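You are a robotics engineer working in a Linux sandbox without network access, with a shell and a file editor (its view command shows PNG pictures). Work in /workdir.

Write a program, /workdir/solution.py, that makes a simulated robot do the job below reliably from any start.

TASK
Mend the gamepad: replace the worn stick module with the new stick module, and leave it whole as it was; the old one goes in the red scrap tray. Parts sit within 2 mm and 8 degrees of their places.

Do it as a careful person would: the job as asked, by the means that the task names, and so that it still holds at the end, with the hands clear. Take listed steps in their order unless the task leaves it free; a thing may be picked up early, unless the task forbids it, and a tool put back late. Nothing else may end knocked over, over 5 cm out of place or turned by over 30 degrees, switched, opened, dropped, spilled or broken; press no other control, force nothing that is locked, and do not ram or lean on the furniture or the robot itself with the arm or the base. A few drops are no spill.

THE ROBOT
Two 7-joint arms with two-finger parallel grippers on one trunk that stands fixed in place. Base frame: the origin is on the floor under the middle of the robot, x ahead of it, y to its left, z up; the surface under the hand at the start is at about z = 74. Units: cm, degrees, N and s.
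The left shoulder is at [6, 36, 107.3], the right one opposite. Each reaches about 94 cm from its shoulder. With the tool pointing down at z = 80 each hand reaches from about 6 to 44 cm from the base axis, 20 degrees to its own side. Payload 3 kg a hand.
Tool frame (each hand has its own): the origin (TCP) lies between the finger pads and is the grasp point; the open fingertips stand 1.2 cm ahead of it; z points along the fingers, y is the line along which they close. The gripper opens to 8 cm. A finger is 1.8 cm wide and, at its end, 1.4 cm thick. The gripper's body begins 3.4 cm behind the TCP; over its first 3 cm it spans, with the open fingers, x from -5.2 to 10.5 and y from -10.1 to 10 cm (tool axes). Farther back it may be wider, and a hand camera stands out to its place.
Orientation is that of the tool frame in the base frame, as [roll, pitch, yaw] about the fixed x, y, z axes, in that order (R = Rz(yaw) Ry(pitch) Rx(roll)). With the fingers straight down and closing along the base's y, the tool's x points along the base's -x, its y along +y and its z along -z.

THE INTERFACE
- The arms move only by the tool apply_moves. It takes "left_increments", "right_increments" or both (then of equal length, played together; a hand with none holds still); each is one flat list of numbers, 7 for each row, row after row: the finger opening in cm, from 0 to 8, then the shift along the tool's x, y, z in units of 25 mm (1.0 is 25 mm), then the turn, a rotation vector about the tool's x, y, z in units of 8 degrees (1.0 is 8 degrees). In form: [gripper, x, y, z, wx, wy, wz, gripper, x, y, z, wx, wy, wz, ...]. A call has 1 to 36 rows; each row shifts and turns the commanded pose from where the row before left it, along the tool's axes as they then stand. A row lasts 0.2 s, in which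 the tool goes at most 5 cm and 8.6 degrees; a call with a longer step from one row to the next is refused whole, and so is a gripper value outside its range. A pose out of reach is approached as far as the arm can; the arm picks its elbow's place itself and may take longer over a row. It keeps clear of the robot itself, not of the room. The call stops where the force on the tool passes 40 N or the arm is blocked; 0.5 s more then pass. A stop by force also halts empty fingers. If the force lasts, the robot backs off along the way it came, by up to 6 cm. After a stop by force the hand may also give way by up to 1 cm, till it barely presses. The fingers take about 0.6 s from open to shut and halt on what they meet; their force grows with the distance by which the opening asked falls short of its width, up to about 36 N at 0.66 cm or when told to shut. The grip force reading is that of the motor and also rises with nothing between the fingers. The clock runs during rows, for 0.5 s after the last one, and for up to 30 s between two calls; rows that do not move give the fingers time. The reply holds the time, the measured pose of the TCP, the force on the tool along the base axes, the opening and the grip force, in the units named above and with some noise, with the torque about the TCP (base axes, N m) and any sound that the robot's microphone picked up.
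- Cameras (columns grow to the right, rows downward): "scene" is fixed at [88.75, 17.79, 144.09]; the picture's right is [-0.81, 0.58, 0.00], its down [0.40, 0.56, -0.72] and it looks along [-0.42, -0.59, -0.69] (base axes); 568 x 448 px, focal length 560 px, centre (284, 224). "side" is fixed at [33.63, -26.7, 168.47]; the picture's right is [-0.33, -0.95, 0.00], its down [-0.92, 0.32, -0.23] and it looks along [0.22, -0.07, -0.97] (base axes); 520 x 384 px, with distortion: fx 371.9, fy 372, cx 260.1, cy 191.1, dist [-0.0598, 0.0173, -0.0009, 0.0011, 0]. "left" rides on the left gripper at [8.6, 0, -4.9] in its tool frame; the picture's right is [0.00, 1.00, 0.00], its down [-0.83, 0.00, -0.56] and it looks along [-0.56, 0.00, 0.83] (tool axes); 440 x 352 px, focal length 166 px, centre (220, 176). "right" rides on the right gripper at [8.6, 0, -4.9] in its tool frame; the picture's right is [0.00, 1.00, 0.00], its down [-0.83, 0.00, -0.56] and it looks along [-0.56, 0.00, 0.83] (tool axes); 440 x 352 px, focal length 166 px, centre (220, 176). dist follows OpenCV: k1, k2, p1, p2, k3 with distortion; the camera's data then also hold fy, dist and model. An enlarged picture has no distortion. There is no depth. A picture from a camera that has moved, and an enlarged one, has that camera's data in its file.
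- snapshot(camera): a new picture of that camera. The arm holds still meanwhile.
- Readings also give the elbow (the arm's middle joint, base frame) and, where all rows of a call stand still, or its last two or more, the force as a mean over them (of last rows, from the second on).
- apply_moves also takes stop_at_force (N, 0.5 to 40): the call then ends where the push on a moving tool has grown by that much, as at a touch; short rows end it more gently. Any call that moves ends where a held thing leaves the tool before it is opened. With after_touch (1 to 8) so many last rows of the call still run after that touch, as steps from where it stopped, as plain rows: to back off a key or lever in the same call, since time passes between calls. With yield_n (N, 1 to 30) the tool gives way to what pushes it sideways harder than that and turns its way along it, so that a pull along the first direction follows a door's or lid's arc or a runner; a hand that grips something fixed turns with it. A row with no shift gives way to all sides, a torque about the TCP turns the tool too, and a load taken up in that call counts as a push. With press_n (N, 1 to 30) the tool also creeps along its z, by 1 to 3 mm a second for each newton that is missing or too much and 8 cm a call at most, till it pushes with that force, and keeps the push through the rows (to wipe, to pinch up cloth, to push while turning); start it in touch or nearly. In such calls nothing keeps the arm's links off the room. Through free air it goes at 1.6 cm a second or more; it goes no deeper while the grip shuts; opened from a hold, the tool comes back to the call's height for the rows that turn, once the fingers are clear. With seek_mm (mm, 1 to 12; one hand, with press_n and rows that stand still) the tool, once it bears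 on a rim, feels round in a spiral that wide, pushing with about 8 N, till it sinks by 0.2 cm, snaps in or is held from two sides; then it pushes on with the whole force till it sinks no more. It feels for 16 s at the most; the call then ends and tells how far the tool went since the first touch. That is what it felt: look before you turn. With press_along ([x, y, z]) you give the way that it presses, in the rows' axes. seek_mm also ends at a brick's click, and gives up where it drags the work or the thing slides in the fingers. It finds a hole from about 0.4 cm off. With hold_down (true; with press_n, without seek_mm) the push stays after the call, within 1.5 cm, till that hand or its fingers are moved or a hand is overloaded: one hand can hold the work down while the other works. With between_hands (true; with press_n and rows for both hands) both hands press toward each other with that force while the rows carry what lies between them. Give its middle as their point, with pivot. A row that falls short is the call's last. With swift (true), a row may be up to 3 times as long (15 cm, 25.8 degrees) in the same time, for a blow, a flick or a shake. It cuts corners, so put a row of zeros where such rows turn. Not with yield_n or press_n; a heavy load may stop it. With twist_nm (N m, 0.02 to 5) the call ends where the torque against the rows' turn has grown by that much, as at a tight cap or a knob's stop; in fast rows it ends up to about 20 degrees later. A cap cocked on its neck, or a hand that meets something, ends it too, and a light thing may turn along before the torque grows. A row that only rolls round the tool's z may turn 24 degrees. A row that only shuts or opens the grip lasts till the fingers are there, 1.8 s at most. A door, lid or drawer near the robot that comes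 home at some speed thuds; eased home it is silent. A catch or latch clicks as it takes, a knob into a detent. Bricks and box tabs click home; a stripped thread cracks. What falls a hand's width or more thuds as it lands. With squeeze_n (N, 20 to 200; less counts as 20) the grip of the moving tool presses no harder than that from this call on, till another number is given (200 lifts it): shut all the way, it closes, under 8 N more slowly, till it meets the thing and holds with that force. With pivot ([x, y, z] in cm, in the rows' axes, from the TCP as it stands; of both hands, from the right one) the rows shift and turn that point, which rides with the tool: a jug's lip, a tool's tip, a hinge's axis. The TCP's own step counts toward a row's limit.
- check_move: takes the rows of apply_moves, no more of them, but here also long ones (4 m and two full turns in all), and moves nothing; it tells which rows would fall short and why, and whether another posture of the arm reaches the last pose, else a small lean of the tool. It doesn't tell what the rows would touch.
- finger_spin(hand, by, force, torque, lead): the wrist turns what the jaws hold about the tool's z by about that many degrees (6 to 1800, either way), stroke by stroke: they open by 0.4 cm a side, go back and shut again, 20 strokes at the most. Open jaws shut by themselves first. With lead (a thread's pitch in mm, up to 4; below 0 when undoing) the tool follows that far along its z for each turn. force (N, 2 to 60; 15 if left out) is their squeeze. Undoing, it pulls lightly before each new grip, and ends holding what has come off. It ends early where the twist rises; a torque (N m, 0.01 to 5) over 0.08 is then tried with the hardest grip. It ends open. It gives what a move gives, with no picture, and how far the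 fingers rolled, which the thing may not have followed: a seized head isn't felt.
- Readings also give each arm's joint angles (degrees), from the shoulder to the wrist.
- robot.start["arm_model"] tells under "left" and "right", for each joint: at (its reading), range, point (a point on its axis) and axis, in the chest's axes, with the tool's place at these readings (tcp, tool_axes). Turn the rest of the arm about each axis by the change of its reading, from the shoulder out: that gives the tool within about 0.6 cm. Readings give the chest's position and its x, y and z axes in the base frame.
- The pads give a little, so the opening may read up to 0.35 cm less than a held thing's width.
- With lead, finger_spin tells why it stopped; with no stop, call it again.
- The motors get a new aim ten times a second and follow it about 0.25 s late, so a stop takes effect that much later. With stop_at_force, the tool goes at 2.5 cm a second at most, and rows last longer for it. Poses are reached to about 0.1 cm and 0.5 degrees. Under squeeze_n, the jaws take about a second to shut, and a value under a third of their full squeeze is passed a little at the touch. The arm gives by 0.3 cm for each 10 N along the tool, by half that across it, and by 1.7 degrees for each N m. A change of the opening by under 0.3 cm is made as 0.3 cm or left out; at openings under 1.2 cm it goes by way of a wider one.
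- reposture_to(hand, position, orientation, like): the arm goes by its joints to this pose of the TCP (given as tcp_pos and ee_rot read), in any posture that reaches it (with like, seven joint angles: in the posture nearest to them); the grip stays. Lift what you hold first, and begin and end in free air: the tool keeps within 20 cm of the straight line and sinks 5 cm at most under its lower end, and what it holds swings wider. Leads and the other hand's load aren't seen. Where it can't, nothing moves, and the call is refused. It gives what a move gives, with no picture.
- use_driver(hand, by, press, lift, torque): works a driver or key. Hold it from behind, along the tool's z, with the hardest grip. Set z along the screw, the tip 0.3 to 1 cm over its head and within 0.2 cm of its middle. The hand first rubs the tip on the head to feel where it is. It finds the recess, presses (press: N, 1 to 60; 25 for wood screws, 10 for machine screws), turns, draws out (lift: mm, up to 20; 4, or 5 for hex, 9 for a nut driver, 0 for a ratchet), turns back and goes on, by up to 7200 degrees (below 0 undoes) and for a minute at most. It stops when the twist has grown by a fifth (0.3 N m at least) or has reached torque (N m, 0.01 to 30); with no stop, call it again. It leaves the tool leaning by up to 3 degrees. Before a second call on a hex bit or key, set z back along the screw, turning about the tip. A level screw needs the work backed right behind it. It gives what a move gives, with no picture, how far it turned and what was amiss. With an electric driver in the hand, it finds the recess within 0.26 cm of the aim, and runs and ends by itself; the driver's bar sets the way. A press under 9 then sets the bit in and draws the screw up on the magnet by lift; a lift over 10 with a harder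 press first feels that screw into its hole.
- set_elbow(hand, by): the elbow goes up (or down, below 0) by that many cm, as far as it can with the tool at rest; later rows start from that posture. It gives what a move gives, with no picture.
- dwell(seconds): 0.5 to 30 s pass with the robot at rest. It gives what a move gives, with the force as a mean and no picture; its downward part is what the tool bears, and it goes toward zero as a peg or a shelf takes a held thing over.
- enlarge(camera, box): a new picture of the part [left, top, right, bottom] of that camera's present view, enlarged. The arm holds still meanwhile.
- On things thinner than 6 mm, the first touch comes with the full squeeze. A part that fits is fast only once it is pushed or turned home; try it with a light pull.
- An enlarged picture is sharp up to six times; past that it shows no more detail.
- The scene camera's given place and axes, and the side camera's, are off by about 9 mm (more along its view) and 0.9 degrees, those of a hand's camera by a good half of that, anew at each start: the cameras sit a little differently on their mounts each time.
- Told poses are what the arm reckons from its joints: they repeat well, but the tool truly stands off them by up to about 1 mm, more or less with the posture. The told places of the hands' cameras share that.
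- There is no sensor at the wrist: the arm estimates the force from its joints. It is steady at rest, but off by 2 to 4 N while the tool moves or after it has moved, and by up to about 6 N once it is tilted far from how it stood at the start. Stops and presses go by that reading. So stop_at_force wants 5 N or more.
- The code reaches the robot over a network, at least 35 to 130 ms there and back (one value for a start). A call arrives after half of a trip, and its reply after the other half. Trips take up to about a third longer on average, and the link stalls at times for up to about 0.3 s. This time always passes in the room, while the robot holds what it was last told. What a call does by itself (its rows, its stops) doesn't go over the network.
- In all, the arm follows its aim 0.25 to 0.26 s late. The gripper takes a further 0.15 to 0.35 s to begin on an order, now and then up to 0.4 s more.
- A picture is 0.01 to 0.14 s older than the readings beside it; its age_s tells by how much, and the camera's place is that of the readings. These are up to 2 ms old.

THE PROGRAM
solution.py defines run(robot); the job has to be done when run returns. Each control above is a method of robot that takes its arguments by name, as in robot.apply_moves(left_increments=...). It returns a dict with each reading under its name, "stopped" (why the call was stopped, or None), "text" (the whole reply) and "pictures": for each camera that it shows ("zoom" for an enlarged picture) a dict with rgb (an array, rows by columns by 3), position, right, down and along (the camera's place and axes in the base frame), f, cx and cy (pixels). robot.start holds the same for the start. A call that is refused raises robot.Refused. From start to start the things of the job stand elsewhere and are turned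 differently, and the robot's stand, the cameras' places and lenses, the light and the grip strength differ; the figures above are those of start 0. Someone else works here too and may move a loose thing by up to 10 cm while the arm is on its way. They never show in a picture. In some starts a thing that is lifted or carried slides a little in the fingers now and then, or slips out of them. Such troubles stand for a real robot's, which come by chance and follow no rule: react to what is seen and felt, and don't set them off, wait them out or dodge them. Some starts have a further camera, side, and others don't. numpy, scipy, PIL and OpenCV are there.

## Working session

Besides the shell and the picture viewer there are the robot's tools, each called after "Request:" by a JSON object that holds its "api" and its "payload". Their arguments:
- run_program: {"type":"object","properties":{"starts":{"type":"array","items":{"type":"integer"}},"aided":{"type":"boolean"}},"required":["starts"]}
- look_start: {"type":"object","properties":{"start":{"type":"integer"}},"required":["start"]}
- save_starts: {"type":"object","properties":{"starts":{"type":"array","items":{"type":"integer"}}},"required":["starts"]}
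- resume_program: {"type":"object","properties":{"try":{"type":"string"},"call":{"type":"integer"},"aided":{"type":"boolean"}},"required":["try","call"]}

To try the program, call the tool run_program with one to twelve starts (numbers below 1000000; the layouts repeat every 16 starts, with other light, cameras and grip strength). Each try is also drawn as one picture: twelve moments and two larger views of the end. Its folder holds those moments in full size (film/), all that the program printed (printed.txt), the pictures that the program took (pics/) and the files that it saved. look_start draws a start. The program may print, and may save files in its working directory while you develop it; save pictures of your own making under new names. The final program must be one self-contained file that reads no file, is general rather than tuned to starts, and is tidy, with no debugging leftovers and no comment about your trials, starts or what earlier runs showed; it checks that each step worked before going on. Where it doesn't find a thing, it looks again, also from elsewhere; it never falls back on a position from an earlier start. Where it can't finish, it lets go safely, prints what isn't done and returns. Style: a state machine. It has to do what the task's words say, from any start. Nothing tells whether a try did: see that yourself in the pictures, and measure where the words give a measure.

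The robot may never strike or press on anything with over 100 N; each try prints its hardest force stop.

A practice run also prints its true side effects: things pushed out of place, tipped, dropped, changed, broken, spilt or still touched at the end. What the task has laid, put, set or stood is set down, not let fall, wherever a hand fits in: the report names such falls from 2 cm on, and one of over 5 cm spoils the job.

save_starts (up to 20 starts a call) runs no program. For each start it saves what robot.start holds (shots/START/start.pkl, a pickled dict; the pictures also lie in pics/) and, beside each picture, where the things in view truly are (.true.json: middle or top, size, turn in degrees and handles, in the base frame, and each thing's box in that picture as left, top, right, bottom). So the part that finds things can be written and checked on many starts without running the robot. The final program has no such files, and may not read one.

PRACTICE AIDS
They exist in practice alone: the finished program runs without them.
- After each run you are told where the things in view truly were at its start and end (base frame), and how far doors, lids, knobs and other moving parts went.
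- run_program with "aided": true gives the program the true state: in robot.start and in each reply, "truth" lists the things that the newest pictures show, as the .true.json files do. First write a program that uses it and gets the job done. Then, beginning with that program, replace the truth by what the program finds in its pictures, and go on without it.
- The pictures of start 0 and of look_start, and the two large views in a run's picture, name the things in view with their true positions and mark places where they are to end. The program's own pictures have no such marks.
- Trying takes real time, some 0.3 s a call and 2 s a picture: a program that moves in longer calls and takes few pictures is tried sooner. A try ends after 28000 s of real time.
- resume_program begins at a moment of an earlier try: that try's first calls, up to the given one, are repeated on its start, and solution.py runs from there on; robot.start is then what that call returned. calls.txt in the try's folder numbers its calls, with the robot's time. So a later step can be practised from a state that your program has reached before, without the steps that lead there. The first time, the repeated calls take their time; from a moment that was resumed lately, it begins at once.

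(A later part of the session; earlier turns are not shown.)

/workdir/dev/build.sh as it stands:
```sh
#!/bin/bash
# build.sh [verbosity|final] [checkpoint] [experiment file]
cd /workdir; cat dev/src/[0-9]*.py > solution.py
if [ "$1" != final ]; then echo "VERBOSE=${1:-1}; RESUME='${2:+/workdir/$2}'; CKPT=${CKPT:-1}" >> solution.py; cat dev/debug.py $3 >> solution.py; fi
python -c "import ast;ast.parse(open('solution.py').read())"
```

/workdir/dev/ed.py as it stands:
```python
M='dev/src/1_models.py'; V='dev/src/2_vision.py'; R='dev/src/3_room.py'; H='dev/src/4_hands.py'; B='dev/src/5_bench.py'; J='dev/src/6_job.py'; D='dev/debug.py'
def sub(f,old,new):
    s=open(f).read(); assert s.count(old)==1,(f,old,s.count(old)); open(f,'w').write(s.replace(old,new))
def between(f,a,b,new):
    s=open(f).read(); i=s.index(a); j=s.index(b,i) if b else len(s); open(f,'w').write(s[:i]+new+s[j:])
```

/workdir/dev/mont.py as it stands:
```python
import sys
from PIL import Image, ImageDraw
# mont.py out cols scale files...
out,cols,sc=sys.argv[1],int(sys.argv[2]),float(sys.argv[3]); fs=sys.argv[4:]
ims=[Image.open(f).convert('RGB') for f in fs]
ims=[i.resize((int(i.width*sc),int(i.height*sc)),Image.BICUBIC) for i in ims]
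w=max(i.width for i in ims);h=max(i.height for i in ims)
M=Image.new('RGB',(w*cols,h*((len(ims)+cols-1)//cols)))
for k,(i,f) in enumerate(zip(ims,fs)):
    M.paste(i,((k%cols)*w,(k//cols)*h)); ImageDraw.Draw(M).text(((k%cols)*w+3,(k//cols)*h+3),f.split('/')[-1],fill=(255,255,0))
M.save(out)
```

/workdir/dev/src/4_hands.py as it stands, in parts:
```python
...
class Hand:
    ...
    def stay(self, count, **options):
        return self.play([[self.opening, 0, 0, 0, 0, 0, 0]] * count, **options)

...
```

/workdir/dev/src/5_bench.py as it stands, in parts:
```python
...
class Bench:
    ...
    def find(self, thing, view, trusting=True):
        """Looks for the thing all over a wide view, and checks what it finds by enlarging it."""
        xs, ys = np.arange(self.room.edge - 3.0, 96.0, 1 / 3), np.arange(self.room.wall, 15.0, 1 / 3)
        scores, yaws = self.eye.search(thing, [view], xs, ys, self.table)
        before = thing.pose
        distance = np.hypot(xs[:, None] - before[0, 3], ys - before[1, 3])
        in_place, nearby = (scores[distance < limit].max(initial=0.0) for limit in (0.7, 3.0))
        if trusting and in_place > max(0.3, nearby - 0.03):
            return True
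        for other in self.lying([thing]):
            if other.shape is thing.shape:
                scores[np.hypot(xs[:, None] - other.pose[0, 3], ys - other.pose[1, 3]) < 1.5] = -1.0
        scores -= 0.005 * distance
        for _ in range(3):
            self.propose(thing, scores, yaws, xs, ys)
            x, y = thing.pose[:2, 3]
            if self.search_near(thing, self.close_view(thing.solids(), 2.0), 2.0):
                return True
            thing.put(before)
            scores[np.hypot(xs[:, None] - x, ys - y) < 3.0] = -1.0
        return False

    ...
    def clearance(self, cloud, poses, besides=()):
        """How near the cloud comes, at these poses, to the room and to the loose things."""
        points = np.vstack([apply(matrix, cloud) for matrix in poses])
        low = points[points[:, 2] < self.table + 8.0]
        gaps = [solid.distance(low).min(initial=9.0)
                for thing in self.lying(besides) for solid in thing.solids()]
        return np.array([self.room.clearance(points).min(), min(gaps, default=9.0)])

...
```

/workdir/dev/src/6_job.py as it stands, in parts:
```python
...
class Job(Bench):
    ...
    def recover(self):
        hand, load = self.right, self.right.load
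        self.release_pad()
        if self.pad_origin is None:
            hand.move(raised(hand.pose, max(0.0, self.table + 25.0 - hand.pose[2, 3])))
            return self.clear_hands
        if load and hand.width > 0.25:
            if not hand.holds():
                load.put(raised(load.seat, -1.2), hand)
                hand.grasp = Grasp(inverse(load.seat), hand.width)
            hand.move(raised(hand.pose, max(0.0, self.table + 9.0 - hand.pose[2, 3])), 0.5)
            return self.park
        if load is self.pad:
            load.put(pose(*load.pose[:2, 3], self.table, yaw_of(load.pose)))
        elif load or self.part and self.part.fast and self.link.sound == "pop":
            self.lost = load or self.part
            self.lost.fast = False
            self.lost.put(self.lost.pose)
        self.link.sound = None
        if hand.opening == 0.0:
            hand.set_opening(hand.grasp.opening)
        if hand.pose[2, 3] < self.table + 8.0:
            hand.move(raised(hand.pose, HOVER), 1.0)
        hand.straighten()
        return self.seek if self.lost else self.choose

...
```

View /workdir/dev/v.png

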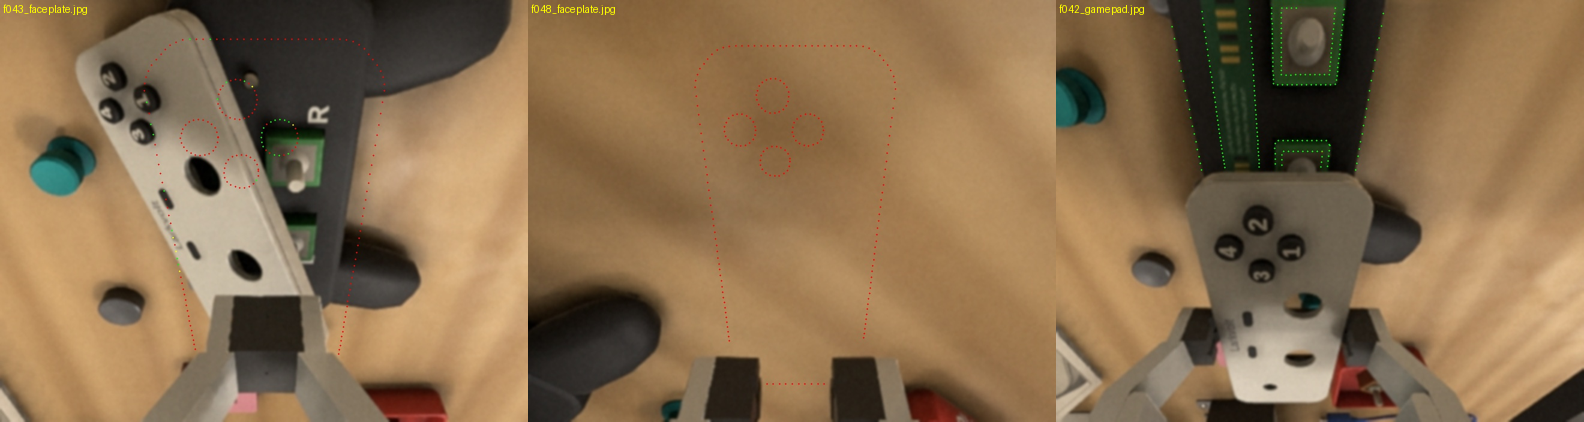

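```bash
cd /workdir && sed -n 25,45p runs/043_start47/log.txt | grep -i "facep" | cut -c1-200; python - <<'E'
exec(open('dev/ed.py').read())
sub(J,'''        if load and hand.width > 0.25:
''','''        hand.stay(5)
        if load and hand.width > 0.25:
''')
sub(B,'''        scores -= 0.005 * distance
''','''        grid = np.stack(np.meshgrid(xs, ys, [self.table + 2.0], indexing="ij"), -1).reshape(-1, 3)
        scores -= 0.005 * distance + (self.room.clearance(grid) < 0.5).reshape(scores.shape)
''')
E
dev/build.sh 1 runs/041_start47/ck_363.pkl
```

```text
   f59 fit faceplate (54.80 -30.99 74.08 y108.4 t0.0) d [-0.14 -0.07  0.  ] [0.  0.  0.4] facep 0.53 all 0.53 T[ 0.5 -1.5  2.8] y-71.0 t27 
   f60 fit faceplate (55.41 -32.84 74.08 y-71.7 t0.0) d [-0.48 -0.06  0.  ] [0.  0.  0.3] facep 0.58 all 0.58 T[-0.1  0.3  2.8] y-71.0 t27 
> recover faceplate #410 t616 elb 17
> choose faceplate #410 t616 elb 17
```

Request:
{"api": "resume_program", "payload": {"try": "041_start47", "call": 363, "aided": true}}

```text
start 47: the program ran to its end; ended at 840 s after 196 calls; force stops 0; side effects: none; picture: runs/044_start47/film.png
truly, at the start (base frame, cm): gamepad shell middle [51.7, -30.5, 75.9], turned -117.0 degrees; stick module middle [57.0, -14.7, 76.0], turned -91.0 degrees; faceplate middle [53.4, -31.4, 76.8], turned -117.0 degrees; thumb cap middle [53.5, -29.3, 78.1], turned -117.0 degrees; thumb cap middle [51.8, -32.7, 78.1], turned -117.0 degrees; direction disc middle [56.2, -27.5, 77.7], turned -117.0 degrees; red scrap tray top [45.0, -9.5, 74.4], turned 90.0 degrees; red scrap tray middle [45.0, -9.5, 75.0], turned -90.0 degrees; blue plug middle [47.4, 2.6, 74.6], turned -90.0 degrees; pink parts holder middle [57.0,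 -14.7, 74.5], turned -91.0 degrees; blue plug middle [47.4, 7.4, 74.6], turned -90.0 degrees; blue lead middle [36.2, 5.0, 74.3]; orange plug middle [47.4, 13.6, 74.5], turned -90.0 degrees; orange plug middle [47.4, 18.4, 74.5], turned -90.0 degrees; orange lead middle [36.2, 16.0, 74.3]
truly, at the end (base frame, cm): gamepad shell middle [51.3, -30.2, 75.9], turned -118.0 degrees; faceplate middle [53.0, -31.1, 76.8], turned -118.0 degrees; thumb cap middle [53.1, -29.0, 78.1], turned -91.0 degrees; thumb cap middle [51.4, -32.4, 78.1], turned -117.0 degrees; direction disc middle [55.8, -27.1, 77.7], turned -118.0 degrees; worn stick module middle [45.1, -9.4, 75.8], turned -122.0 degrees; red scrap tray top [45.0, -9.5, 74.4], turned 90.0 degrees; red scrap tray middle [45.0, -9.5, 75.0], turned -90.0 degrees; pink parts holder middle [57.0, -14.7, 74.5], turned -91.0 degrees; green lead middle [36.2, 27.0, 74.3]; lens brush middle [37.0, 49.0, 78.4], turned -90.0 degrees; blue plug middle [47.4, 2.6, 74.6], turned -90.0 degrees; orange lead middle [36.2, 16.0, 74.3]; green plug middle [47.7, 29.4, 74.6], turned -90.0 degrees; green plug middle [47.7, 24.6, 74.6], turned -90.0 degrees; small spray bottle middle [44.0, 49.5, 79.3], turned -90.0 degrees
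end; elbow gap 17; cpu 13
```

```bash
cd /workdir && head -28 runs/044_start47/log.txt | cut -c1-200; python dev/mont.py dev/v.png 1 0.8 runs/044_start47/f*locate.jpg
```

```text
> recover faceplate #363 t566 elb 99
> park faceplate #365 t570 elb 18
   f43 HAND faceplate (53.20 -32.58 81.71 y-91.4 t0.2) d [ 0.   -0.05 -0.  ] [ 0.  -0.3  0. ] facep 0.86 all 0.86 T[-0.   0.1 -0. ] y-91.0 t0 
   f44 fit faceplate (38.20 -25.04 74.08 y-91.9 t0.0) d [0.01 0.03 0.  ] [0.  0.  0.1] facep 1.00 all 1.00 T[-0.   0.  -0.1] y-92.0 t0 
> choose faceplate #374 t585 elb 18
> take_up faceplate #381 t595 elb 18
   f45 fit faceplate (38.20 -25.05 74.08 y-92.0 t0.0) d [0.01 0.   0.  ] [ 0.   0.  -0.1] facep 0.93 all 0.93 T[-0.   0.  -0.1] y-92.0 t0 
> fit faceplate #395 t616 elb 18
   f46 fit gamepad (53.21 -32.59 74.08 y-91.8 t0.0) d [-0.01 -0.01  0.  ] [0. 0. 0.] new m 1.00 gamep 1.00 old m 1.00 all 1.00 T[-0.  0.  1.] y-92.0 t0 
   f47 HAND faceplate (53.29 -32.55 79.10 y-91.5 t0.4) d [-0.01  0.05 -0.  ] [ 0.  -0.3  0. ] facep 0.89 all 0.89 T[-0.1  0.1 -0.1] y-91.0 t0 
   #410 r [53.22, -33.14, 77.74] [-180.0, 0.1, -92.2] F [-7.6, -0.6, 18.0] w 5.36 E [ 26 -35 133]  {'press_n': 18.0} 
   #411 r [53.2, -33.12, 77.67] [179.9, 0.0, -92.1] F [-14.4, -2.1, 31.8] w 5.36 E [ 26 -35 133]  {'press_n': 30.0} heard: snap
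   f48 fit gamepad (53.27 -32.52 74.08 y-91.9 t0.0) d [-0.07  0.06  0.  ] [ 0.   0.  -0.1] facep 1.00 gamep 0.61 all 0.91 T[-0.1  0.1  1. ] y-92.0 t0 
> choose faceplate #416 t644 elb 18
> take_up direction disc #422 t653 elb 18
   f49 fit direction disc (61.84 -23.71 74.08 y-137.3 t0.0) d [ 0. -0.  0.] [0. 0. 0.] direc 0.90 all 0.90 T[-0.   0.  -0.1] y-137.0 t0 
> fit direction disc #436 t674 elb 18
   f50 fit gamepad (53.25 -32.55 74.08 y-91.9 t0.0) d [ 0.03 -0.02  0.  ] [ 0.  0. -0.] facep 1.00 gamep 1.00 all 1.00 T[-0.1  0.1  1. ] y-92.0 t0 
   f51 HAND direction disc (54.08 -27.70 78.67 y-92.1 t0.5) d [-0.01  0.02  0.  ] [ 0.   0.3 -0. ] direc 1.00 all 1.00 T[-0.1  0.  -0. ] y-92.0 t0 
   #448 r [54.03, -27.79, 78.73] [179.7, -0.3, -92.4] F [-1.5, 1.1, -0.2] w 2.32 E [ 26 -36 133]  {} stopped in row 10 (right hand): TOUCH
   #449 r [54.04, -27.77, 78.6] [179.8, -0.3, -92.4] F [-8.6, -0.6, 18.7] w 2.32 E [ 26 -36 133]  {'press_n': 18.0} heard: snap
   f52 fit gamepad (53.27 -32.56 74.08 y-91.9 t0.0) d [0.01 0.02 0.  ] [0. 0. 0.] facep 1.00 direc 1.00 gamep 0.97 all 1.00 T[-0.1  0.1  1. ] y-92.0 t0 
> choose direction disc #454 t696 elb 17
> take_up left cap #461 t705 elb 17
   f53 fit left cap (51.24 -20.56 74.08 y-91.3 t0.0) d [ 0.01 -0.    0.  ] [0. 0. 0.] left  1.00 all 1.00 T[-0.   0.1 -0. ] y-91.0 t0 
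> fit left cap #475 t726 elb 17
   f54 fit gamepad (53.25 -32.55 74.08 y-91.8 t0.0) d [-0.02 -0.03  0.  ] [0.  0.  0.1] facep 1.00 gamep 0.98 all 1.00 T[-0.   0.1  1. ] y-92.0 t0 
   f55 HAND left cap (52.42 -30.53 79.10 y-91.7 t0.8) d [-0.13 -0.03  0.  ] [-0.1  0.8 -0. ] left  1.00 all 1.00 T[-0.  -0.1 -0.1] y-65.0 t1 Traceback (most recent call last):
  File "/workdir/dev/mont.py", line 5, in <module>
    ims=[Image.open(f).convert('RGB') for f in fs]
         ~~~~~~~~~~^^^
    fp = builtins.open(filename, "rb")
FileNotFoundError: [Errno 2] No such file or directory: 'runs/044_start47/f*locate.jpg'
```

View /workdir/dev/v.png

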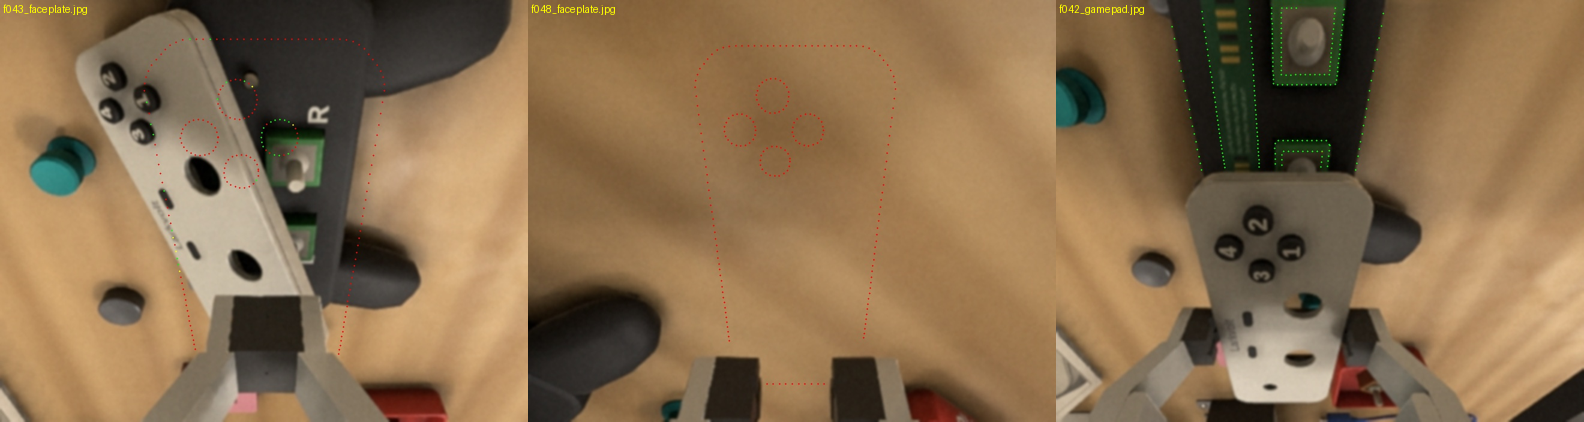

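```bash
cd /workdir && wc -l dev/src/*.py && cat dev/build.sh && cat dev/src/1_models.py dev/src/2_vision.py
```

```text
  302 dev/src/1_models.py
  276 dev/src/2_vision.py
   79 dev/src/3_room.py
  155 dev/src/4_hands.py
  288 dev/src/5_bench.py
  465 dev/src/6_job.py
 1565 total
#!/bin/bash
# build.sh [verbosity|final] [checkpoint] [experiment file]
cd /workdir; cat dev/src/[0-9]*.py > solution.py
if [ "$1" != final ]; then echo "VERBOSE=${1:-1}; RESUME='${2:+/workdir/$2}'; CKPT=${CKPT:-1}" >> solution.py; cat dev/debug.py $3 >> solution.py; fi
python -c "import ast;ast.parse(open('solution.py').read())"
"""Mend the gamepad: swap its worn stick module for the new one.

The right hand does the work and looks through its own camera; the left hand holds the pad down
while a part is pulled. Every thing is a set of rounded prisms that is first found by its colours
and then fitted to the edges in a close picture. A state machine (class Job) takes the caps, the
disc, the faceplate and the worn module off, fits the new module and puts the rest back on.

Units are cm, degrees and N. Poses are 4 x 4 matrices with z up. A hand's pose has its origin at
the TCP, its y along the line on which the fingers close and its camera on the -x side.
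"""
import contextlib
import copy
import itertools
import re

import cv2
import numpy as np
from scipy import ndimage
from scipy.spatial.transform import Rotation
from scipy.stats import theilslopes


class Trouble(Exception):
    """A step did not turn out as it should."""


# ------------------------------------------------------------------------------------------ poses

def pose(x=0.0, y=0.0, z=0.0, yaw=0.0, lean=0.0):
    """The pose at a point, turned by yaw; a lean above 0 tips its underside toward its x."""
    matrix = np.eye(4)
    matrix[:3, :3] = Rotation.from_euler("ZY", [yaw, -lean], degrees=True).as_matrix()
    matrix[:3, 3] = x, y, z
    return matrix


def twist(step):
    """The pose made of a shift and a rotation vector."""
    matrix = pose(*step[:3])
    matrix[:3, :3] = Rotation.from_rotvec(step[3:], degrees=True).as_matrix()
    return matrix


def turn_between(start, end):
    """The rotation vector from one pose to another, in the first one's axes."""
    return Rotation.from_matrix(start[:3, :3].T @ end[:3, :3]).as_rotvec(degrees=True)


def apart(first, second):
    return float(np.linalg.norm(first[:3, 3] - second[:3, 3]))


def raised(matrix, by):
    return pose(z=by) @ matrix


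def apply(matrix, points):
    return np.asarray(points) @ matrix[:3, :3].T + matrix[:3, 3]


def yaw_of(matrix):
    return float(np.degrees(np.arctan2(-matrix[0, 1], matrix[1, 1])))


def tilt_of(matrix):
    return float(np.degrees(np.arccos(np.clip(matrix[2, 2], -1.0, 1.0))))


def wrapped(angle, middle=0.0):
    return (angle - middle + 180.0) % 360.0 - 180.0 + middle


def ramp(value, low, high):
    return np.clip((value - low) / (high - low), 0.0, 1.0)


inverse = np.linalg.inv


# ----------------------------------------------------------------------------------------- shapes

class Solid:
    """An upright prism with rounded corners. Only a sharp one is exact enough to be fitted."""

    def __init__(self, colour, half, radius, low, high, at=(0, 0, 0), bevel=0.0, sharp=True):
        self.colour, self.half, self.radius = colour, np.array(half, float), radius
        self.low, self.high, self.sharp = low, high, sharp
        self.frame = pose(at[0], at[1], 0.0, at[2])
        self.owner = None
        angles = (np.arange(32) + 0.5) * np.pi / 16
        spokes = np.c_[np.cos(angles), np.sin(angles)]
        rings = [np.c_[np.sign(spokes) * (self.half - radius) + spokes * max(radius - inset, 0.0),
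                       np.full(32, z)]
                 for z, inset in ((low, 0.0), (high - bevel, 0.0), (high, bevel))]
        self.points = apply(self.frame, np.vstack(rings))

    def placed(self, matrix, owner=None, sunk=-np.inf):
        """A copy at a pose, less what is hidden in a socket of that depth."""
        other = copy.copy(self)
        other.points = apply(matrix, np.maximum(self.points, [-np.inf, -np.inf, sunk]))
        other.frame, other.owner = matrix @ self.frame, owner
        return other

    def hides(self, other, eye):
        """Whether it stands out above the other's foot, as seen from the eye."""
        up = np.array([0.0, 0.0, 1.0])
        if self.owner is other.owner:
            up = other.frame[:3, 2] * np.sign((eye - other.frame[:3, 3]) @ other.frame[:3, 2] - other.low)
        return (self.points @ up).max() > (other.points @ up).min() + 0.1

    def distance(self, points):
        local = apply(inverse(self.frame), points)
        beyond = np.maximum(np.abs(local[:, :2]) - self.half + self.radius, 0.0)
        sideways = np.hypot(*beyond.T) - self.radius
        upward = np.maximum(local[:, 2] - self.high, self.low - local[:, 2])
        outside = np.hypot(np.maximum(sideways, 0.0), np.maximum(upward, 0.0))
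        return outside + np.minimum(np.maximum(sideways, upward), 0.0)


def cylinder(colour, radius, low, high, at=(0, 0), **options):
    return Solid(colour, (radius, radius), radius, low, high, (*at, 0), **options)


def block(xs, ys, zs):
    """A piece of a hand, given by its extent along each axis."""
    half = np.ptp(xs) / 2, np.ptp(ys) / 2
    return Solid("hand", half, 0.0, *zs, (np.mean(xs), np.mean(ys), 0), sharp=False)


STICKS = ((1.9, -0.9), (-1.9, -0.9))
POST = (-4.8, 0.6)
BUTTONS = ((5.75, 0.6), (4.8, 1.55), (3.85, 0.6), (4.8, -0.35))

SHELL = [Solid("dark", (7.45, 3.26), 1.29, 0.1, 2.2, bevel=0.18),
         Solid("green", (3.41, 0.71), 0.01, 2.2, 2.21, (0, 1.5, 0)),
         cylinder("grey", 0.3, 2.2, 3.8, POST, sharp=False),
         *[Solid("dark", (1.75, 3.0), 1.3, 0.0, 2.3, (5.75 * side, -5.2, 14 * side), sharp=False)
           for side in (1, -1)],
         *[Solid("grey", (1.7, 0.45), 0.1, 0.8, 2.0, (4.55 * side, 3.6, 0), sharp=False)
           for side in (1, -1)]]
PLATE = [Solid("light", (6.8, 2.7), 1.0, 0.0, 1.0, bevel=0.07),
         *[cylinder("button", 0.43, 1.0, 1.245, at, bevel=0.05) for at in BUTTONS]]
DISC = [cylinder("grey", 1.2, 0.0, 0.88, bevel=0.05)]
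CAP = [cylinder("teal", 1.04, 0.0, 0.08), cylinder("teal", 0.5, 0.0, 1.0),
       cylinder("teal", 0.94, 0.9, 1.7, bevel=0.1)]
HOLDER = [Solid("pink", (2.5, 2.5), 0.31, 0.0, 1.0, bevel=0.05)]
TRAY = [Solid("red", (4.15, 3.65), 0.85, 0.0, 2.0, bevel=0.05)]


def module(colour):
    return [Solid(colour, (1.01, 1.01), 0.08, 0.0, 1.4, bevel=0.06),
            Solid("in " + colour, (0.75, 0.75), 0.01, 1.4, 1.41),
            cylinder("stick", 0.55, 1.4, 1.8, bevel=0.2, sharp=False),
            cylinder("stick", 0.3, 1.4, 2.8, sharp=False)]


def hand_solids(width):
    solids = [block((-2.3, 2.3), (-10.2, 10.2), (3.45, 11.0)),
              block((2.3, 5.2), (-1.7, 1.7), (4.5, 8.4)),
              block((-11.2, -2.3), (-1.5, 1.5), (4.5, 8.2)),
              block((-4.5, 4.5), (-4.5, 4.5), (11.0, 28.0)),
              block((-3.0, 3.0), (-9.3, 9.3), (12.0, 16.0))]
    return solids + finger_solids(width)


def finger_solids(width):
    return [block((-depth, depth), (side * width / 2, side * (width / 2 + thickness)), zs)
            for side in (1, -1)
            for depth, thickness, zs in ((0.95, 1.45, (-1.2, 1.0)), (1.1, 2.7, (1.0, 3.45)))]


def underside(solids):
    """Points on the solids' lower faces and upper corners, for checks of clearance."""
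    clouds = []
    for solid in solids:
        xs, ys = (np.linspace(-half, half, int(half * 1.6) + 2) for half in solid.half)
        face = np.array(list(itertools.product(xs, ys, [solid.low])))
        corners = np.array(list(itertools.product(xs[[0, -1]], ys[[0, -1]], [solid.high])))
        clouds.append(apply(solid.frame, np.vstack([face, corners])))
    return np.vstack(clouds)


class Grasp:
    """A hand's pose on a thing, and the width that the fingers close on."""

    def __init__(self, at, width):
        self.at, self.width = at, width
        self.opening = min(width + 1.7, 8.0)

    def tipped(self, lean):
        """The same grasp, swung about the place where the fingers touch."""
        return Grasp(self.at @ pose(z=-0.8, lean=lean) @ pose(z=0.8), self.width)


class Thing:
    """A loose thing. It lies by itself, or sits at a seat of its host, or is held by a hand."""

    def __init__(self, name, shape, symmetry, grasps=()):
        self.name, self.shape, self.symmetry, self.grasps = name, shape, symmetry, grasps
        self.host, self.seat, self.sunk = None, None, 0.0
        self.riders = []

    @property
    def pose(self):
        return self.seat if self.host is None else self.host.pose @ self.seat

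    @property
    def extent(self):
        return max(np.hypot(*solid.points[:, :2].T).max() for solid in self.shape)

    @property
    def carrier(self):
        """The thing that it sits on, or else itself."""
        return self.host if isinstance(self.host, Thing) else self

    def put(self, seat, host=None, sunk=0.0):
        if self.host is not None:
            self.host.riders.remove(self)
        self.host, self.seat, self.sunk = host, seat, sunk
        if host is not None:
            host.riders.append(self)

    @contextlib.contextmanager
    def supposed(self, place):
        """Lets it lie at the place, if one is given, for as long as a plan is tried out."""
        before = self.seat, self.host, self.sunk
        if place is not None:
            self.put(place)
        try:
            yield
        finally:
            self.put(*before)

    def solids(self, matrix=None):
        """Its solids and those of its riders, where it is or at the given pose."""
        matrix = self.pose if matrix is None else matrix
        solids = [solid.placed(matrix, self, self.sunk) for solid in self.shape]
        for rider in self.riders:
            solids += rider.solids(matrix @ rider.seat)
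        return solids


class Part(Thing):
    """A thing that snaps onto the pad. Its first grasp is the one that it is fitted with.

    A tight part is pulled while the left hand holds the pad. The hands then only have room for
    each other with the grasp `pull` and with the left finger at `hold` on the pad's handle.
    """

    def __init__(self, name, shape, symmetry, grasps, home, entry, pull, hold, tight=True):
        super().__init__(name, shape, symmetry, grasps)
        self.home, self.entry = home, entry
        self.pull, self.hold, self.tight = pull, pose(*hold[:2], 3.6, hold[2]), tight
        self.fast = False

    @property
    def off_grasp(self):
        return self.pull if self.tight else self.grasps[0]

    def snap_onto(self, pad):
        self.put(self.home, pad, pad.shape[0].high - self.home[2, 3])
        self.fast = True


def make_grasp(height, width, turn=0, lean=0, along=0.0):
    return Grasp(pose(along, 0, height + 0.012 * lean, 180 + turn, lean), width)


def grasps_around(height, width, turns, leans=(0, 20), along=0.0):
    return [make_grasp(height, width, turn, lean, along) for lean in leans for turn in turns]


ANY_TURN = (0, 30, -30, 60, -60, 90, -90, 120, -120, 150, -150, 180)


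def make_pad():
    handles = [Grasp(pose(6.05 * side, -5.6, 1.8, turn + 14 * side), 3.4)
               for turn in (90, -90) for side in (-1, 1)]
    return Thing("gamepad", SHELL, 360, grasps_around(2.2, 6.45, (0, 180), (0,)) + handles)


def make_cap(name, stick):
    return Part(name, CAP, 0, grasps_around(1.8, 1.78, ANY_TURN), pose(*stick, 3.2), 1.0,
                make_grasp(1.8, 1.78, 12, 20), (-6.1, -6.1, 3.0), tight=False)


def make_disc():
    return Part("direction disc", DISC, 0, grasps_around(1.38, 2.3, ANY_TURN), pose(*POST, 3.2), 0.6,
                make_grasp(1.33, 2.3, 42, 21), (-6.1, -6.1, 33.0))


def make_plate():
    grasps = [grasp for along in (0.5, -3.0, 3.0, -5.0, 5.0)
              for grasp in grasps_around(1.4, 5.35, (0, 180), along=along)]
    return Part("faceplate", PLATE, 360, grasps, pose(z=2.2), 2.0,
                make_grasp(1.35, 5.35, 0, 20, 0.8), (-5.1, -5.1, 0.0))


def make_module(name, stick):
    grasps = grasps_around(2.15, 1.9, (0, 90, -90, 180)) + grasps_around(3.2, 0.55, ANY_TURN, (0,))
    return Part(name, module("green"), 90, grasps, pose(*stick, 1.4), 0.8,
                make_grasp(3.1, 0.55, 40, 20), (-5.5, -5.5, 29.0))


# ----------------------------------------------------------------------------------------- vision

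# The right hand's camera in that hand's frame; its columns are right, down and along.
CAMERA = np.array([[0.0, 0.827, 0.5622, -8.6],
                   [1.0, 0.0, 0.0, 0.0],
                   [0.0, 0.5622, -0.827, 4.76],
                   [0.0, 0.0, 0.0, 1.0]])

# Weights on log R, G, B whose sum falls at the outline of a solid of that colour.
CUES = {"teal": (-1, 1, 0), "light": (0, 0, 1), "dark": (0, -1, 0), "grey": (-1, 0, 0.5),
        "green": (-0.5, 1, -0.5), "brown": (1, -0.5, -0.5), "red": (1, -1, 0), "pink": (0, -1, 1),
        "button": (0, -1, 0), "in green": (0.5, -1, 0.5), "in brown": (-1, 0.5, 0.5)}

# Colours that a picture does not tell apart from the given one.
LOOKALIKES = {"grey": ("dark", "button", "stick"), "light": ("stick",), "brown": ("in brown",)}

# Prior spreads of a fit: shift along x, y, z and turn about them.
ON_TABLE = (2.0, 2.0, 0.0, 0.0, 0.0, 10.0)
ANYHOW = (1.0, 1.0, 1.0, 15.0, 15.0, 15.0)
MOUNT_SPREAD = (0.5, 0.5, 1.0, 0.6, 0.6, 0.6)
EDGE_NOISE = 0.08


def log_colours(rgb):
    """Redness, blueness and brightness on a log scale."""
    red, green, blue = np.moveaxis(np.log(rgb + 6.0), -1, 0)
    return np.stack([red - green, blue - green, green], -1)


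def colour_masks(relative):
    """How well each pixel fits each colour, from log colours relative to the table's wood."""
    red, blue, bright = np.moveaxis(relative, -1, 0)
    neutral = ramp(blue - red, 0.17, 0.33) * ramp(red, -0.7, -0.5) * ramp(red, 0.1, -0.02)
    return {"wood": (ramp(blue - red, 0.32, 0.18) * ramp(np.abs(red), 0.26, 0.16)
                     * ramp(blue, 0.28, 0.18) * ramp(bright, -0.85, -0.6)),
            "dark": neutral * ramp(bright, -0.3, -0.55),
            "button": neutral * ramp(bright, -0.2, -0.45),
            "grey": neutral * ramp(bright, -0.05, -0.25),
            "light": neutral * ramp(bright, -0.5, -0.25),
            "teal": ramp(red, -0.4, -0.65) * ramp(blue, 0.0, 0.15),
            "green": ramp(red, -0.2, -0.45) * ramp(blue, 0.25, 0.1),
            "brown": ramp(red, 0.06, 0.16) * ramp(blue, 0.12, 0.0),
            "red": ramp(red, 0.3, 0.45) * ramp(blue, -0.05, 0.1),
            "pink": ramp(red, -0.08, 0.03) * ramp(red, 0.42, 0.3) * ramp(blue, 0.15, 0.28)}


def hull_of(pixels):
    return cv2.convexHull(pixels.astype(np.float32), returnPoints=False)[:, 0]


def outward(edges):
    return np.c_[edges[:, 1], -edges[:, 0]] / (np.linalg.norm(edges, axis=1)[:, None] + 1e-9)


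def within(corners, pixels, margin):
    normals = outward(np.roll(corners, -1, 0) - corners)
    return (pixels @ normals.T - (corners * normals).sum(1) < margin).all(1)


class View:
    """A picture, the pose of the hand that took it and the solids that stood in its way."""

    def __init__(self, eye, picture, hand_pose, blockers):
        self.eye, self.hand_pose, self.blockers = eye, hand_pose, blockers
        self.rgb = cv2.GaussianBlur(picture["rgb"].astype(np.float32), (0, 0), 0.8)
        self.size = np.array(self.rgb.shape[1::-1])
        self.focal = picture["f"]
        self.centre = np.array([picture["cx"], picture["cy"]]) - 0.5

    def in_camera(self, points, mount=None):
        mount = self.eye.mount if mount is None else mount
        return apply(inverse(self.hand_pose @ CAMERA @ twist(mount)), points)

    def project(self, points, mount=None):
        local = self.in_camera(points, mount)
        return self.centre + self.focal * local[..., :2] / np.maximum(local[..., 2:], 0.5)

    def silhouette(self, solids, margin, colours=None):
        """Where the solids show, or just those of them that have one of the colours."""
        mask = np.zeros(self.rgb.shape[:2], np.uint8)
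        for solid in sorted(solids, key=lambda solid: solid.points[:, 2].max()):
            pixels = self.project(solid.points)
            cv2.fillConvexPoly(mask, np.round(pixels[hull_of(pixels)]).astype(np.int32),
                               int(colours is None or solid.colour in colours))
        return cv2.dilate(mask, np.ones((2 * margin + 1,) * 2, np.uint8)).astype(np.float32)

    def votes(self):
        """For each colour, 1 where the picture has it, -1 where not and 0 where it is blocked."""
        clear = 1.0 - self.silhouette(self.blockers, 4)
        masks = colour_masks(log_colours(self.rgb) - self.eye.wood)
        return {colour: (2.0 * mask - 1.0) * clear for colour, mask in masks.items()}

    def from_above(self, image, xs, ys, z):
        """An image of this view, laid out on a level plane; rows follow x and columns y."""
        points = np.stack([*np.meshgrid(xs, ys, indexing="ij"), np.full((len(xs), len(ys)), z)], -1)
        pixels = self.project(points).astype(np.float32)
        return cv2.remap(image.astype(np.float32), pixels[..., 0], pixels[..., 1], cv2.INTER_LINEAR)

    def outline(self, solids, others=()):
        """Points on the solids' visible outlines, with their normals, cues and owners."""
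        everything = [*solids, *others, *self.blockers]
        pixels = [self.project(solid.points) for solid in everything]
        hulls = [hull_of(projected) for projected in pixels]
        eye, found = (self.hand_pose @ CAMERA)[:3, 3], []
        for solid, projected, hull in zip(solids, pixels, hulls):
            if not solid.sharp:
                continue
            following = np.roll(hull, -1)
            edges = projected[following] - projected[hull]
            lengths = np.linalg.norm(edges, axis=1)
            ends = np.cumsum(lengths)
            along = np.arange(0.0, ends[-1], max(4.0, ends[-1] / 150))
            side = np.searchsorted(ends, along, "right")
            rest = ((ends[side] - along) / lengths[side])[:, None]
            points = solid.points[hull[side]] * rest + solid.points[following[side]] * (1 - rest)
            spots = self.project(points)
            keep = ((spots > 6) & (spots < self.size - 7)).all(1)
            for other, its_pixels, its_hull in zip(everything, pixels, hulls):
                alike = other.colour == solid.colour
                if other is not solid and (alike or other.hides(solid, eye)):
                    keep &= ~within(its_pixels[its_hull], spots, 0 if alike else 3)
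            found.append((points[keep], outward(edges)[side][keep],
                          np.tile(CUES[solid.colour], (keep.sum(), 1)),
                          np.full(keep.sum(), solid.owner)))
        return [np.concatenate(column) for column in zip(*found)]

    def edges(self, spots, normals, cues, reach):
        """How far along each normal the matching edge lies, and how clearly it shows."""
        step = max(0.5, reach / 12)
        flank = int(np.ceil(2.5 / step))
        count = int(reach / step) + 1 + flank
        offsets = np.arange(-count, count + 1) * step
        probes = (spots[:, None] + normals[:, None] * offsets[:, None]).astype(np.float32)
        colours = cv2.remap(self.rgb, probes[..., 0], probes[..., 1], cv2.INTER_LINEAR,
                            borderMode=cv2.BORDER_REPLICATE)
        level = (np.log(colours + 6.0) * cues[:, None]).sum(2)
        fall = ramp(level[:, :-2 * flank] - level[:, 2 * flank:], 0.0, 0.3)
        slope = np.linalg.norm(np.gradient(colours, axis=1), axis=2)[:, flank:-flank]
        offsets = offsets[flank:-flank]
        best = np.argmax(slope * fall * np.exp(-0.5 * (offsets / reach) ** 2), 1)
        rows, peak = np.arange(len(best)), np.clip(best, 1, len(offsets) - 2)
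        before, at, after = (slope[rows, peak + k] for k in (-1, 0, 1))
        part = np.clip(0.5 * (before - after) / np.minimum(before - 2 * at + after, -1e-3), -1, 1)
        return offsets[peak] + part * step, fall[rows, best] * (best == peak)


class Eye:
    """Finds and measures things; learns the wood's colour and how the camera sits on its mount."""

    def __init__(self):
        self.mount = np.zeros(6)
        self.wood = None

    def learn_wood(self, views, table):
        xs, ys = np.arange(44.0, 66.0), np.arange(-50.0, -5.0)
        patches = [view.from_above(view.rgb, xs, ys, table) for view in views]
        self.wood = np.median(log_colours(np.array(patches)).reshape(-1, 3), 0)

    def search(self, thing, views, xs, ys, base, ground="wood"):
        """Matches the thing's colours, as seen from above, over a grid: scores and best yaws."""
        cell = xs[1] - xs[0]
        solids = sorted(thing.solids(pose()), key=lambda solid: solid.points[:, 2].max())
        votes = [view.votes() for view in views]
        heights = {solid.colour: solid.points[:, 2].max() for solid in solids}
        colours = [colour for colour in heights if colour in votes[0]]
        maps = {}
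        for colour in (*colours, ground):
            plans = [view.from_above(vote[colour], xs, ys, base + heights.get(colour, 0.0))
                     for view, vote in zip(views, votes)]
            maps[colour] = np.sum(plans, 0) / np.maximum(np.count_nonzero(plans, 0), 1)
        radius = int((thing.extent + 2.0) / cell)
        yaws = np.arange(0.0, max(thing.symmetry, 1), 6.0)
        scores = []
        for yaw in yaws:
            paint = np.zeros((2 * radius + 1,) * 2, np.uint8)
            for solid in solids:
                if solid.colour in colours:
                    top = apply(pose(yaw=yaw), solid.points[-32:])[:, 1::-1] / cell + radius
                    cv2.fillConvexPoly(paint, np.round(top * 8).astype(np.int32),
                                       colours.index(solid.colour) + 1, shift=3)
            gap = ndimage.distance_transform_edt(paint == 0) * cell
            layers = {colour: paint == k + 1 for k, colour in enumerate(colours)}
            layers[ground] = (gap > 0.6) & (gap < 1.8)
            weights = {colour: np.sqrt(layer.sum()) for colour, layer in layers.items()}
            total = sum(cv2.filter2D(maps[colour], -1, layer / weights[colour],
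                                     borderType=cv2.BORDER_CONSTANT)
                        for colour, layer in layers.items() if layer.any())
            scores.append(total / sum(weights.values()))
        return np.max(scores, 0), yaws[np.argmax(scores, 0)]

    def blobs(self, thing, views, centre, radius, known):
        """Points in space where all the views show the thing's colour, apart from known solids."""
        colour, cell = thing.shape[0].colour, max(0.2, radius / 70)
        span = np.arange(-radius, radius, cell)
        axes = centre[0] + span, centre[1] + span, centre[2] + np.arange(0.2, 5.5, cell)
        agreed = 0.0
        for view in views:
            explained = view.silhouette(known, 2, (colour, *LOOKALIKES.get(colour, ())))
            votes = view.votes()[colour] * (1.0 - explained)
            agreed += np.stack([view.from_above(votes, *axes[:2], z) for z in axes[2]], -1)
        patches, _ = ndimage.label(agreed > max(len(views) - 1.6, 1.2))
        volumes = np.bincount(patches.ravel()) * cell ** 3
        labels = [label for label in np.argsort(-volumes) if label and volumes[label] > 0.3 * thing.extent]
        middles = ndimage.center_of_mass(patches > 0, patches, labels[:4])
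        return [np.array([axis[0] for axis in axes]) + cell * np.array(middle) for middle in middles]

    def locate(self, thing, views, points):
        """The pose, in any attitude, that fits best with the thing's middle near one of the points."""
        middle = pose(z=thing.shape[0].high / 2 if thing.symmetry else thing.shape[-1].high / 2)

        def attempt(centre):
            with thing.supposed(centre @ inverse(middle)):
                found, support = self.fit(thing, views, ANYHOW, centre, 0.5 + 0.15 * thing.extent)
            return support["all"], found @ middle

        turns = np.arange(0.0, max(thing.symmetry, 1), 30.0)
        attitudes = [pose(yaw=yaw_of(thing.pose) + turn) for turn in turns]
        if thing.extent < 3.0:
            attitudes += [pose(lean=180.0), *(pose(yaw=yaw, lean=lean) for lean in (40.0, 90.0)
                                              for yaw in range(0, 360, 45))]
        tries = [attempt(pose(*point) @ attitude) for point in points for attitude in attitudes]
        for nudge in np.vstack([np.eye(3), -np.eye(3)] * 2):
            tries.sort(key=lambda tried: -tried[0])
            tries += [attempt(centre @ twist([0, 0, 0, *nudge * 25.0])) for _, centre in tries[:2]]
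        share, centre = max(tries, key=lambda tried: tried[0])
        return centre @ inverse(middle), share

    def fit(self, thing, views, spread=ON_TABLE, axes=None, reach=0.7, others=(), calibrate=False):
        """The thing's pose that fits the edges best, and the share of each part's outline seen."""
        start = thing.pose
        axes = start if axes is None else axes
        spreads = np.r_[spread, np.array(MOUNT_SPREAD) * calibrate]
        spreads[5] *= thing.symmetry > 0
        free = np.flatnonzero(spreads)
        state = np.r_[np.zeros(6), self.mount]

        def placement(values):
            return axes @ twist(values[:6]) @ inverse(axes) @ start

        for reach in np.geomspace(reach, 0.09, 7):
            here = placement(state)
            sightings = []
            for view in views:
                points, normals, cues, owners = view.outline(thing.solids(here), others)
                if len(points):
                    scale = view.focal / view.in_camera(points)[:, 2]
                    spots = view.project(points)
                    shift, clear = view.edges(spots, normals, cues, max(2.5, reach * scale.mean()))
                    sightings.append((view, apply(inverse(here), points), normals / scale[:, None],
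                                      spots + normals * shift[:, None], clear, owners))
            if not sightings:
                return start, {"all": 0.0}

            def misses(values):
                there = placement(values)
                return np.concatenate([
                    ((view.project(apply(there, local), values[6:]) - aims) * ways).sum(1)
                    for view, local, ways, aims, _, _ in sightings])

            clear, owners = (np.concatenate([seen[k] for seen in sightings]) for k in (4, 5))
            miss = misses(state)
            slopes = np.array([(misses(state + 0.01 * np.eye(12)[k]) - miss) / 0.01 for k in free])
            prior, step = spreads[free] ** -2.0, np.zeros(len(free))
            for _ in range(8):
                outlying = (miss + step @ slopes) / max(0.02, reach / 4)
                weighted = slopes * clear ** 2 / (1 + outlying ** 2) / EDGE_NOISE ** 2
                step = -np.linalg.solve(weighted @ slopes.T + np.diag(prior),
                                        weighted @ miss + prior * state[free])
            state[free] += step
            self.mount = state[6:].copy()
        agrees = (clear > 0.4) & (np.abs(misses(state)) < 0.07)
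        support = {owner: agrees[owners == owner].mean() for owner in set(owners)
                   if (owners == owner).sum() > 12}
        return placement(state), {**support, "all": agrees.sum() / max(len(agrees), 40)}
```

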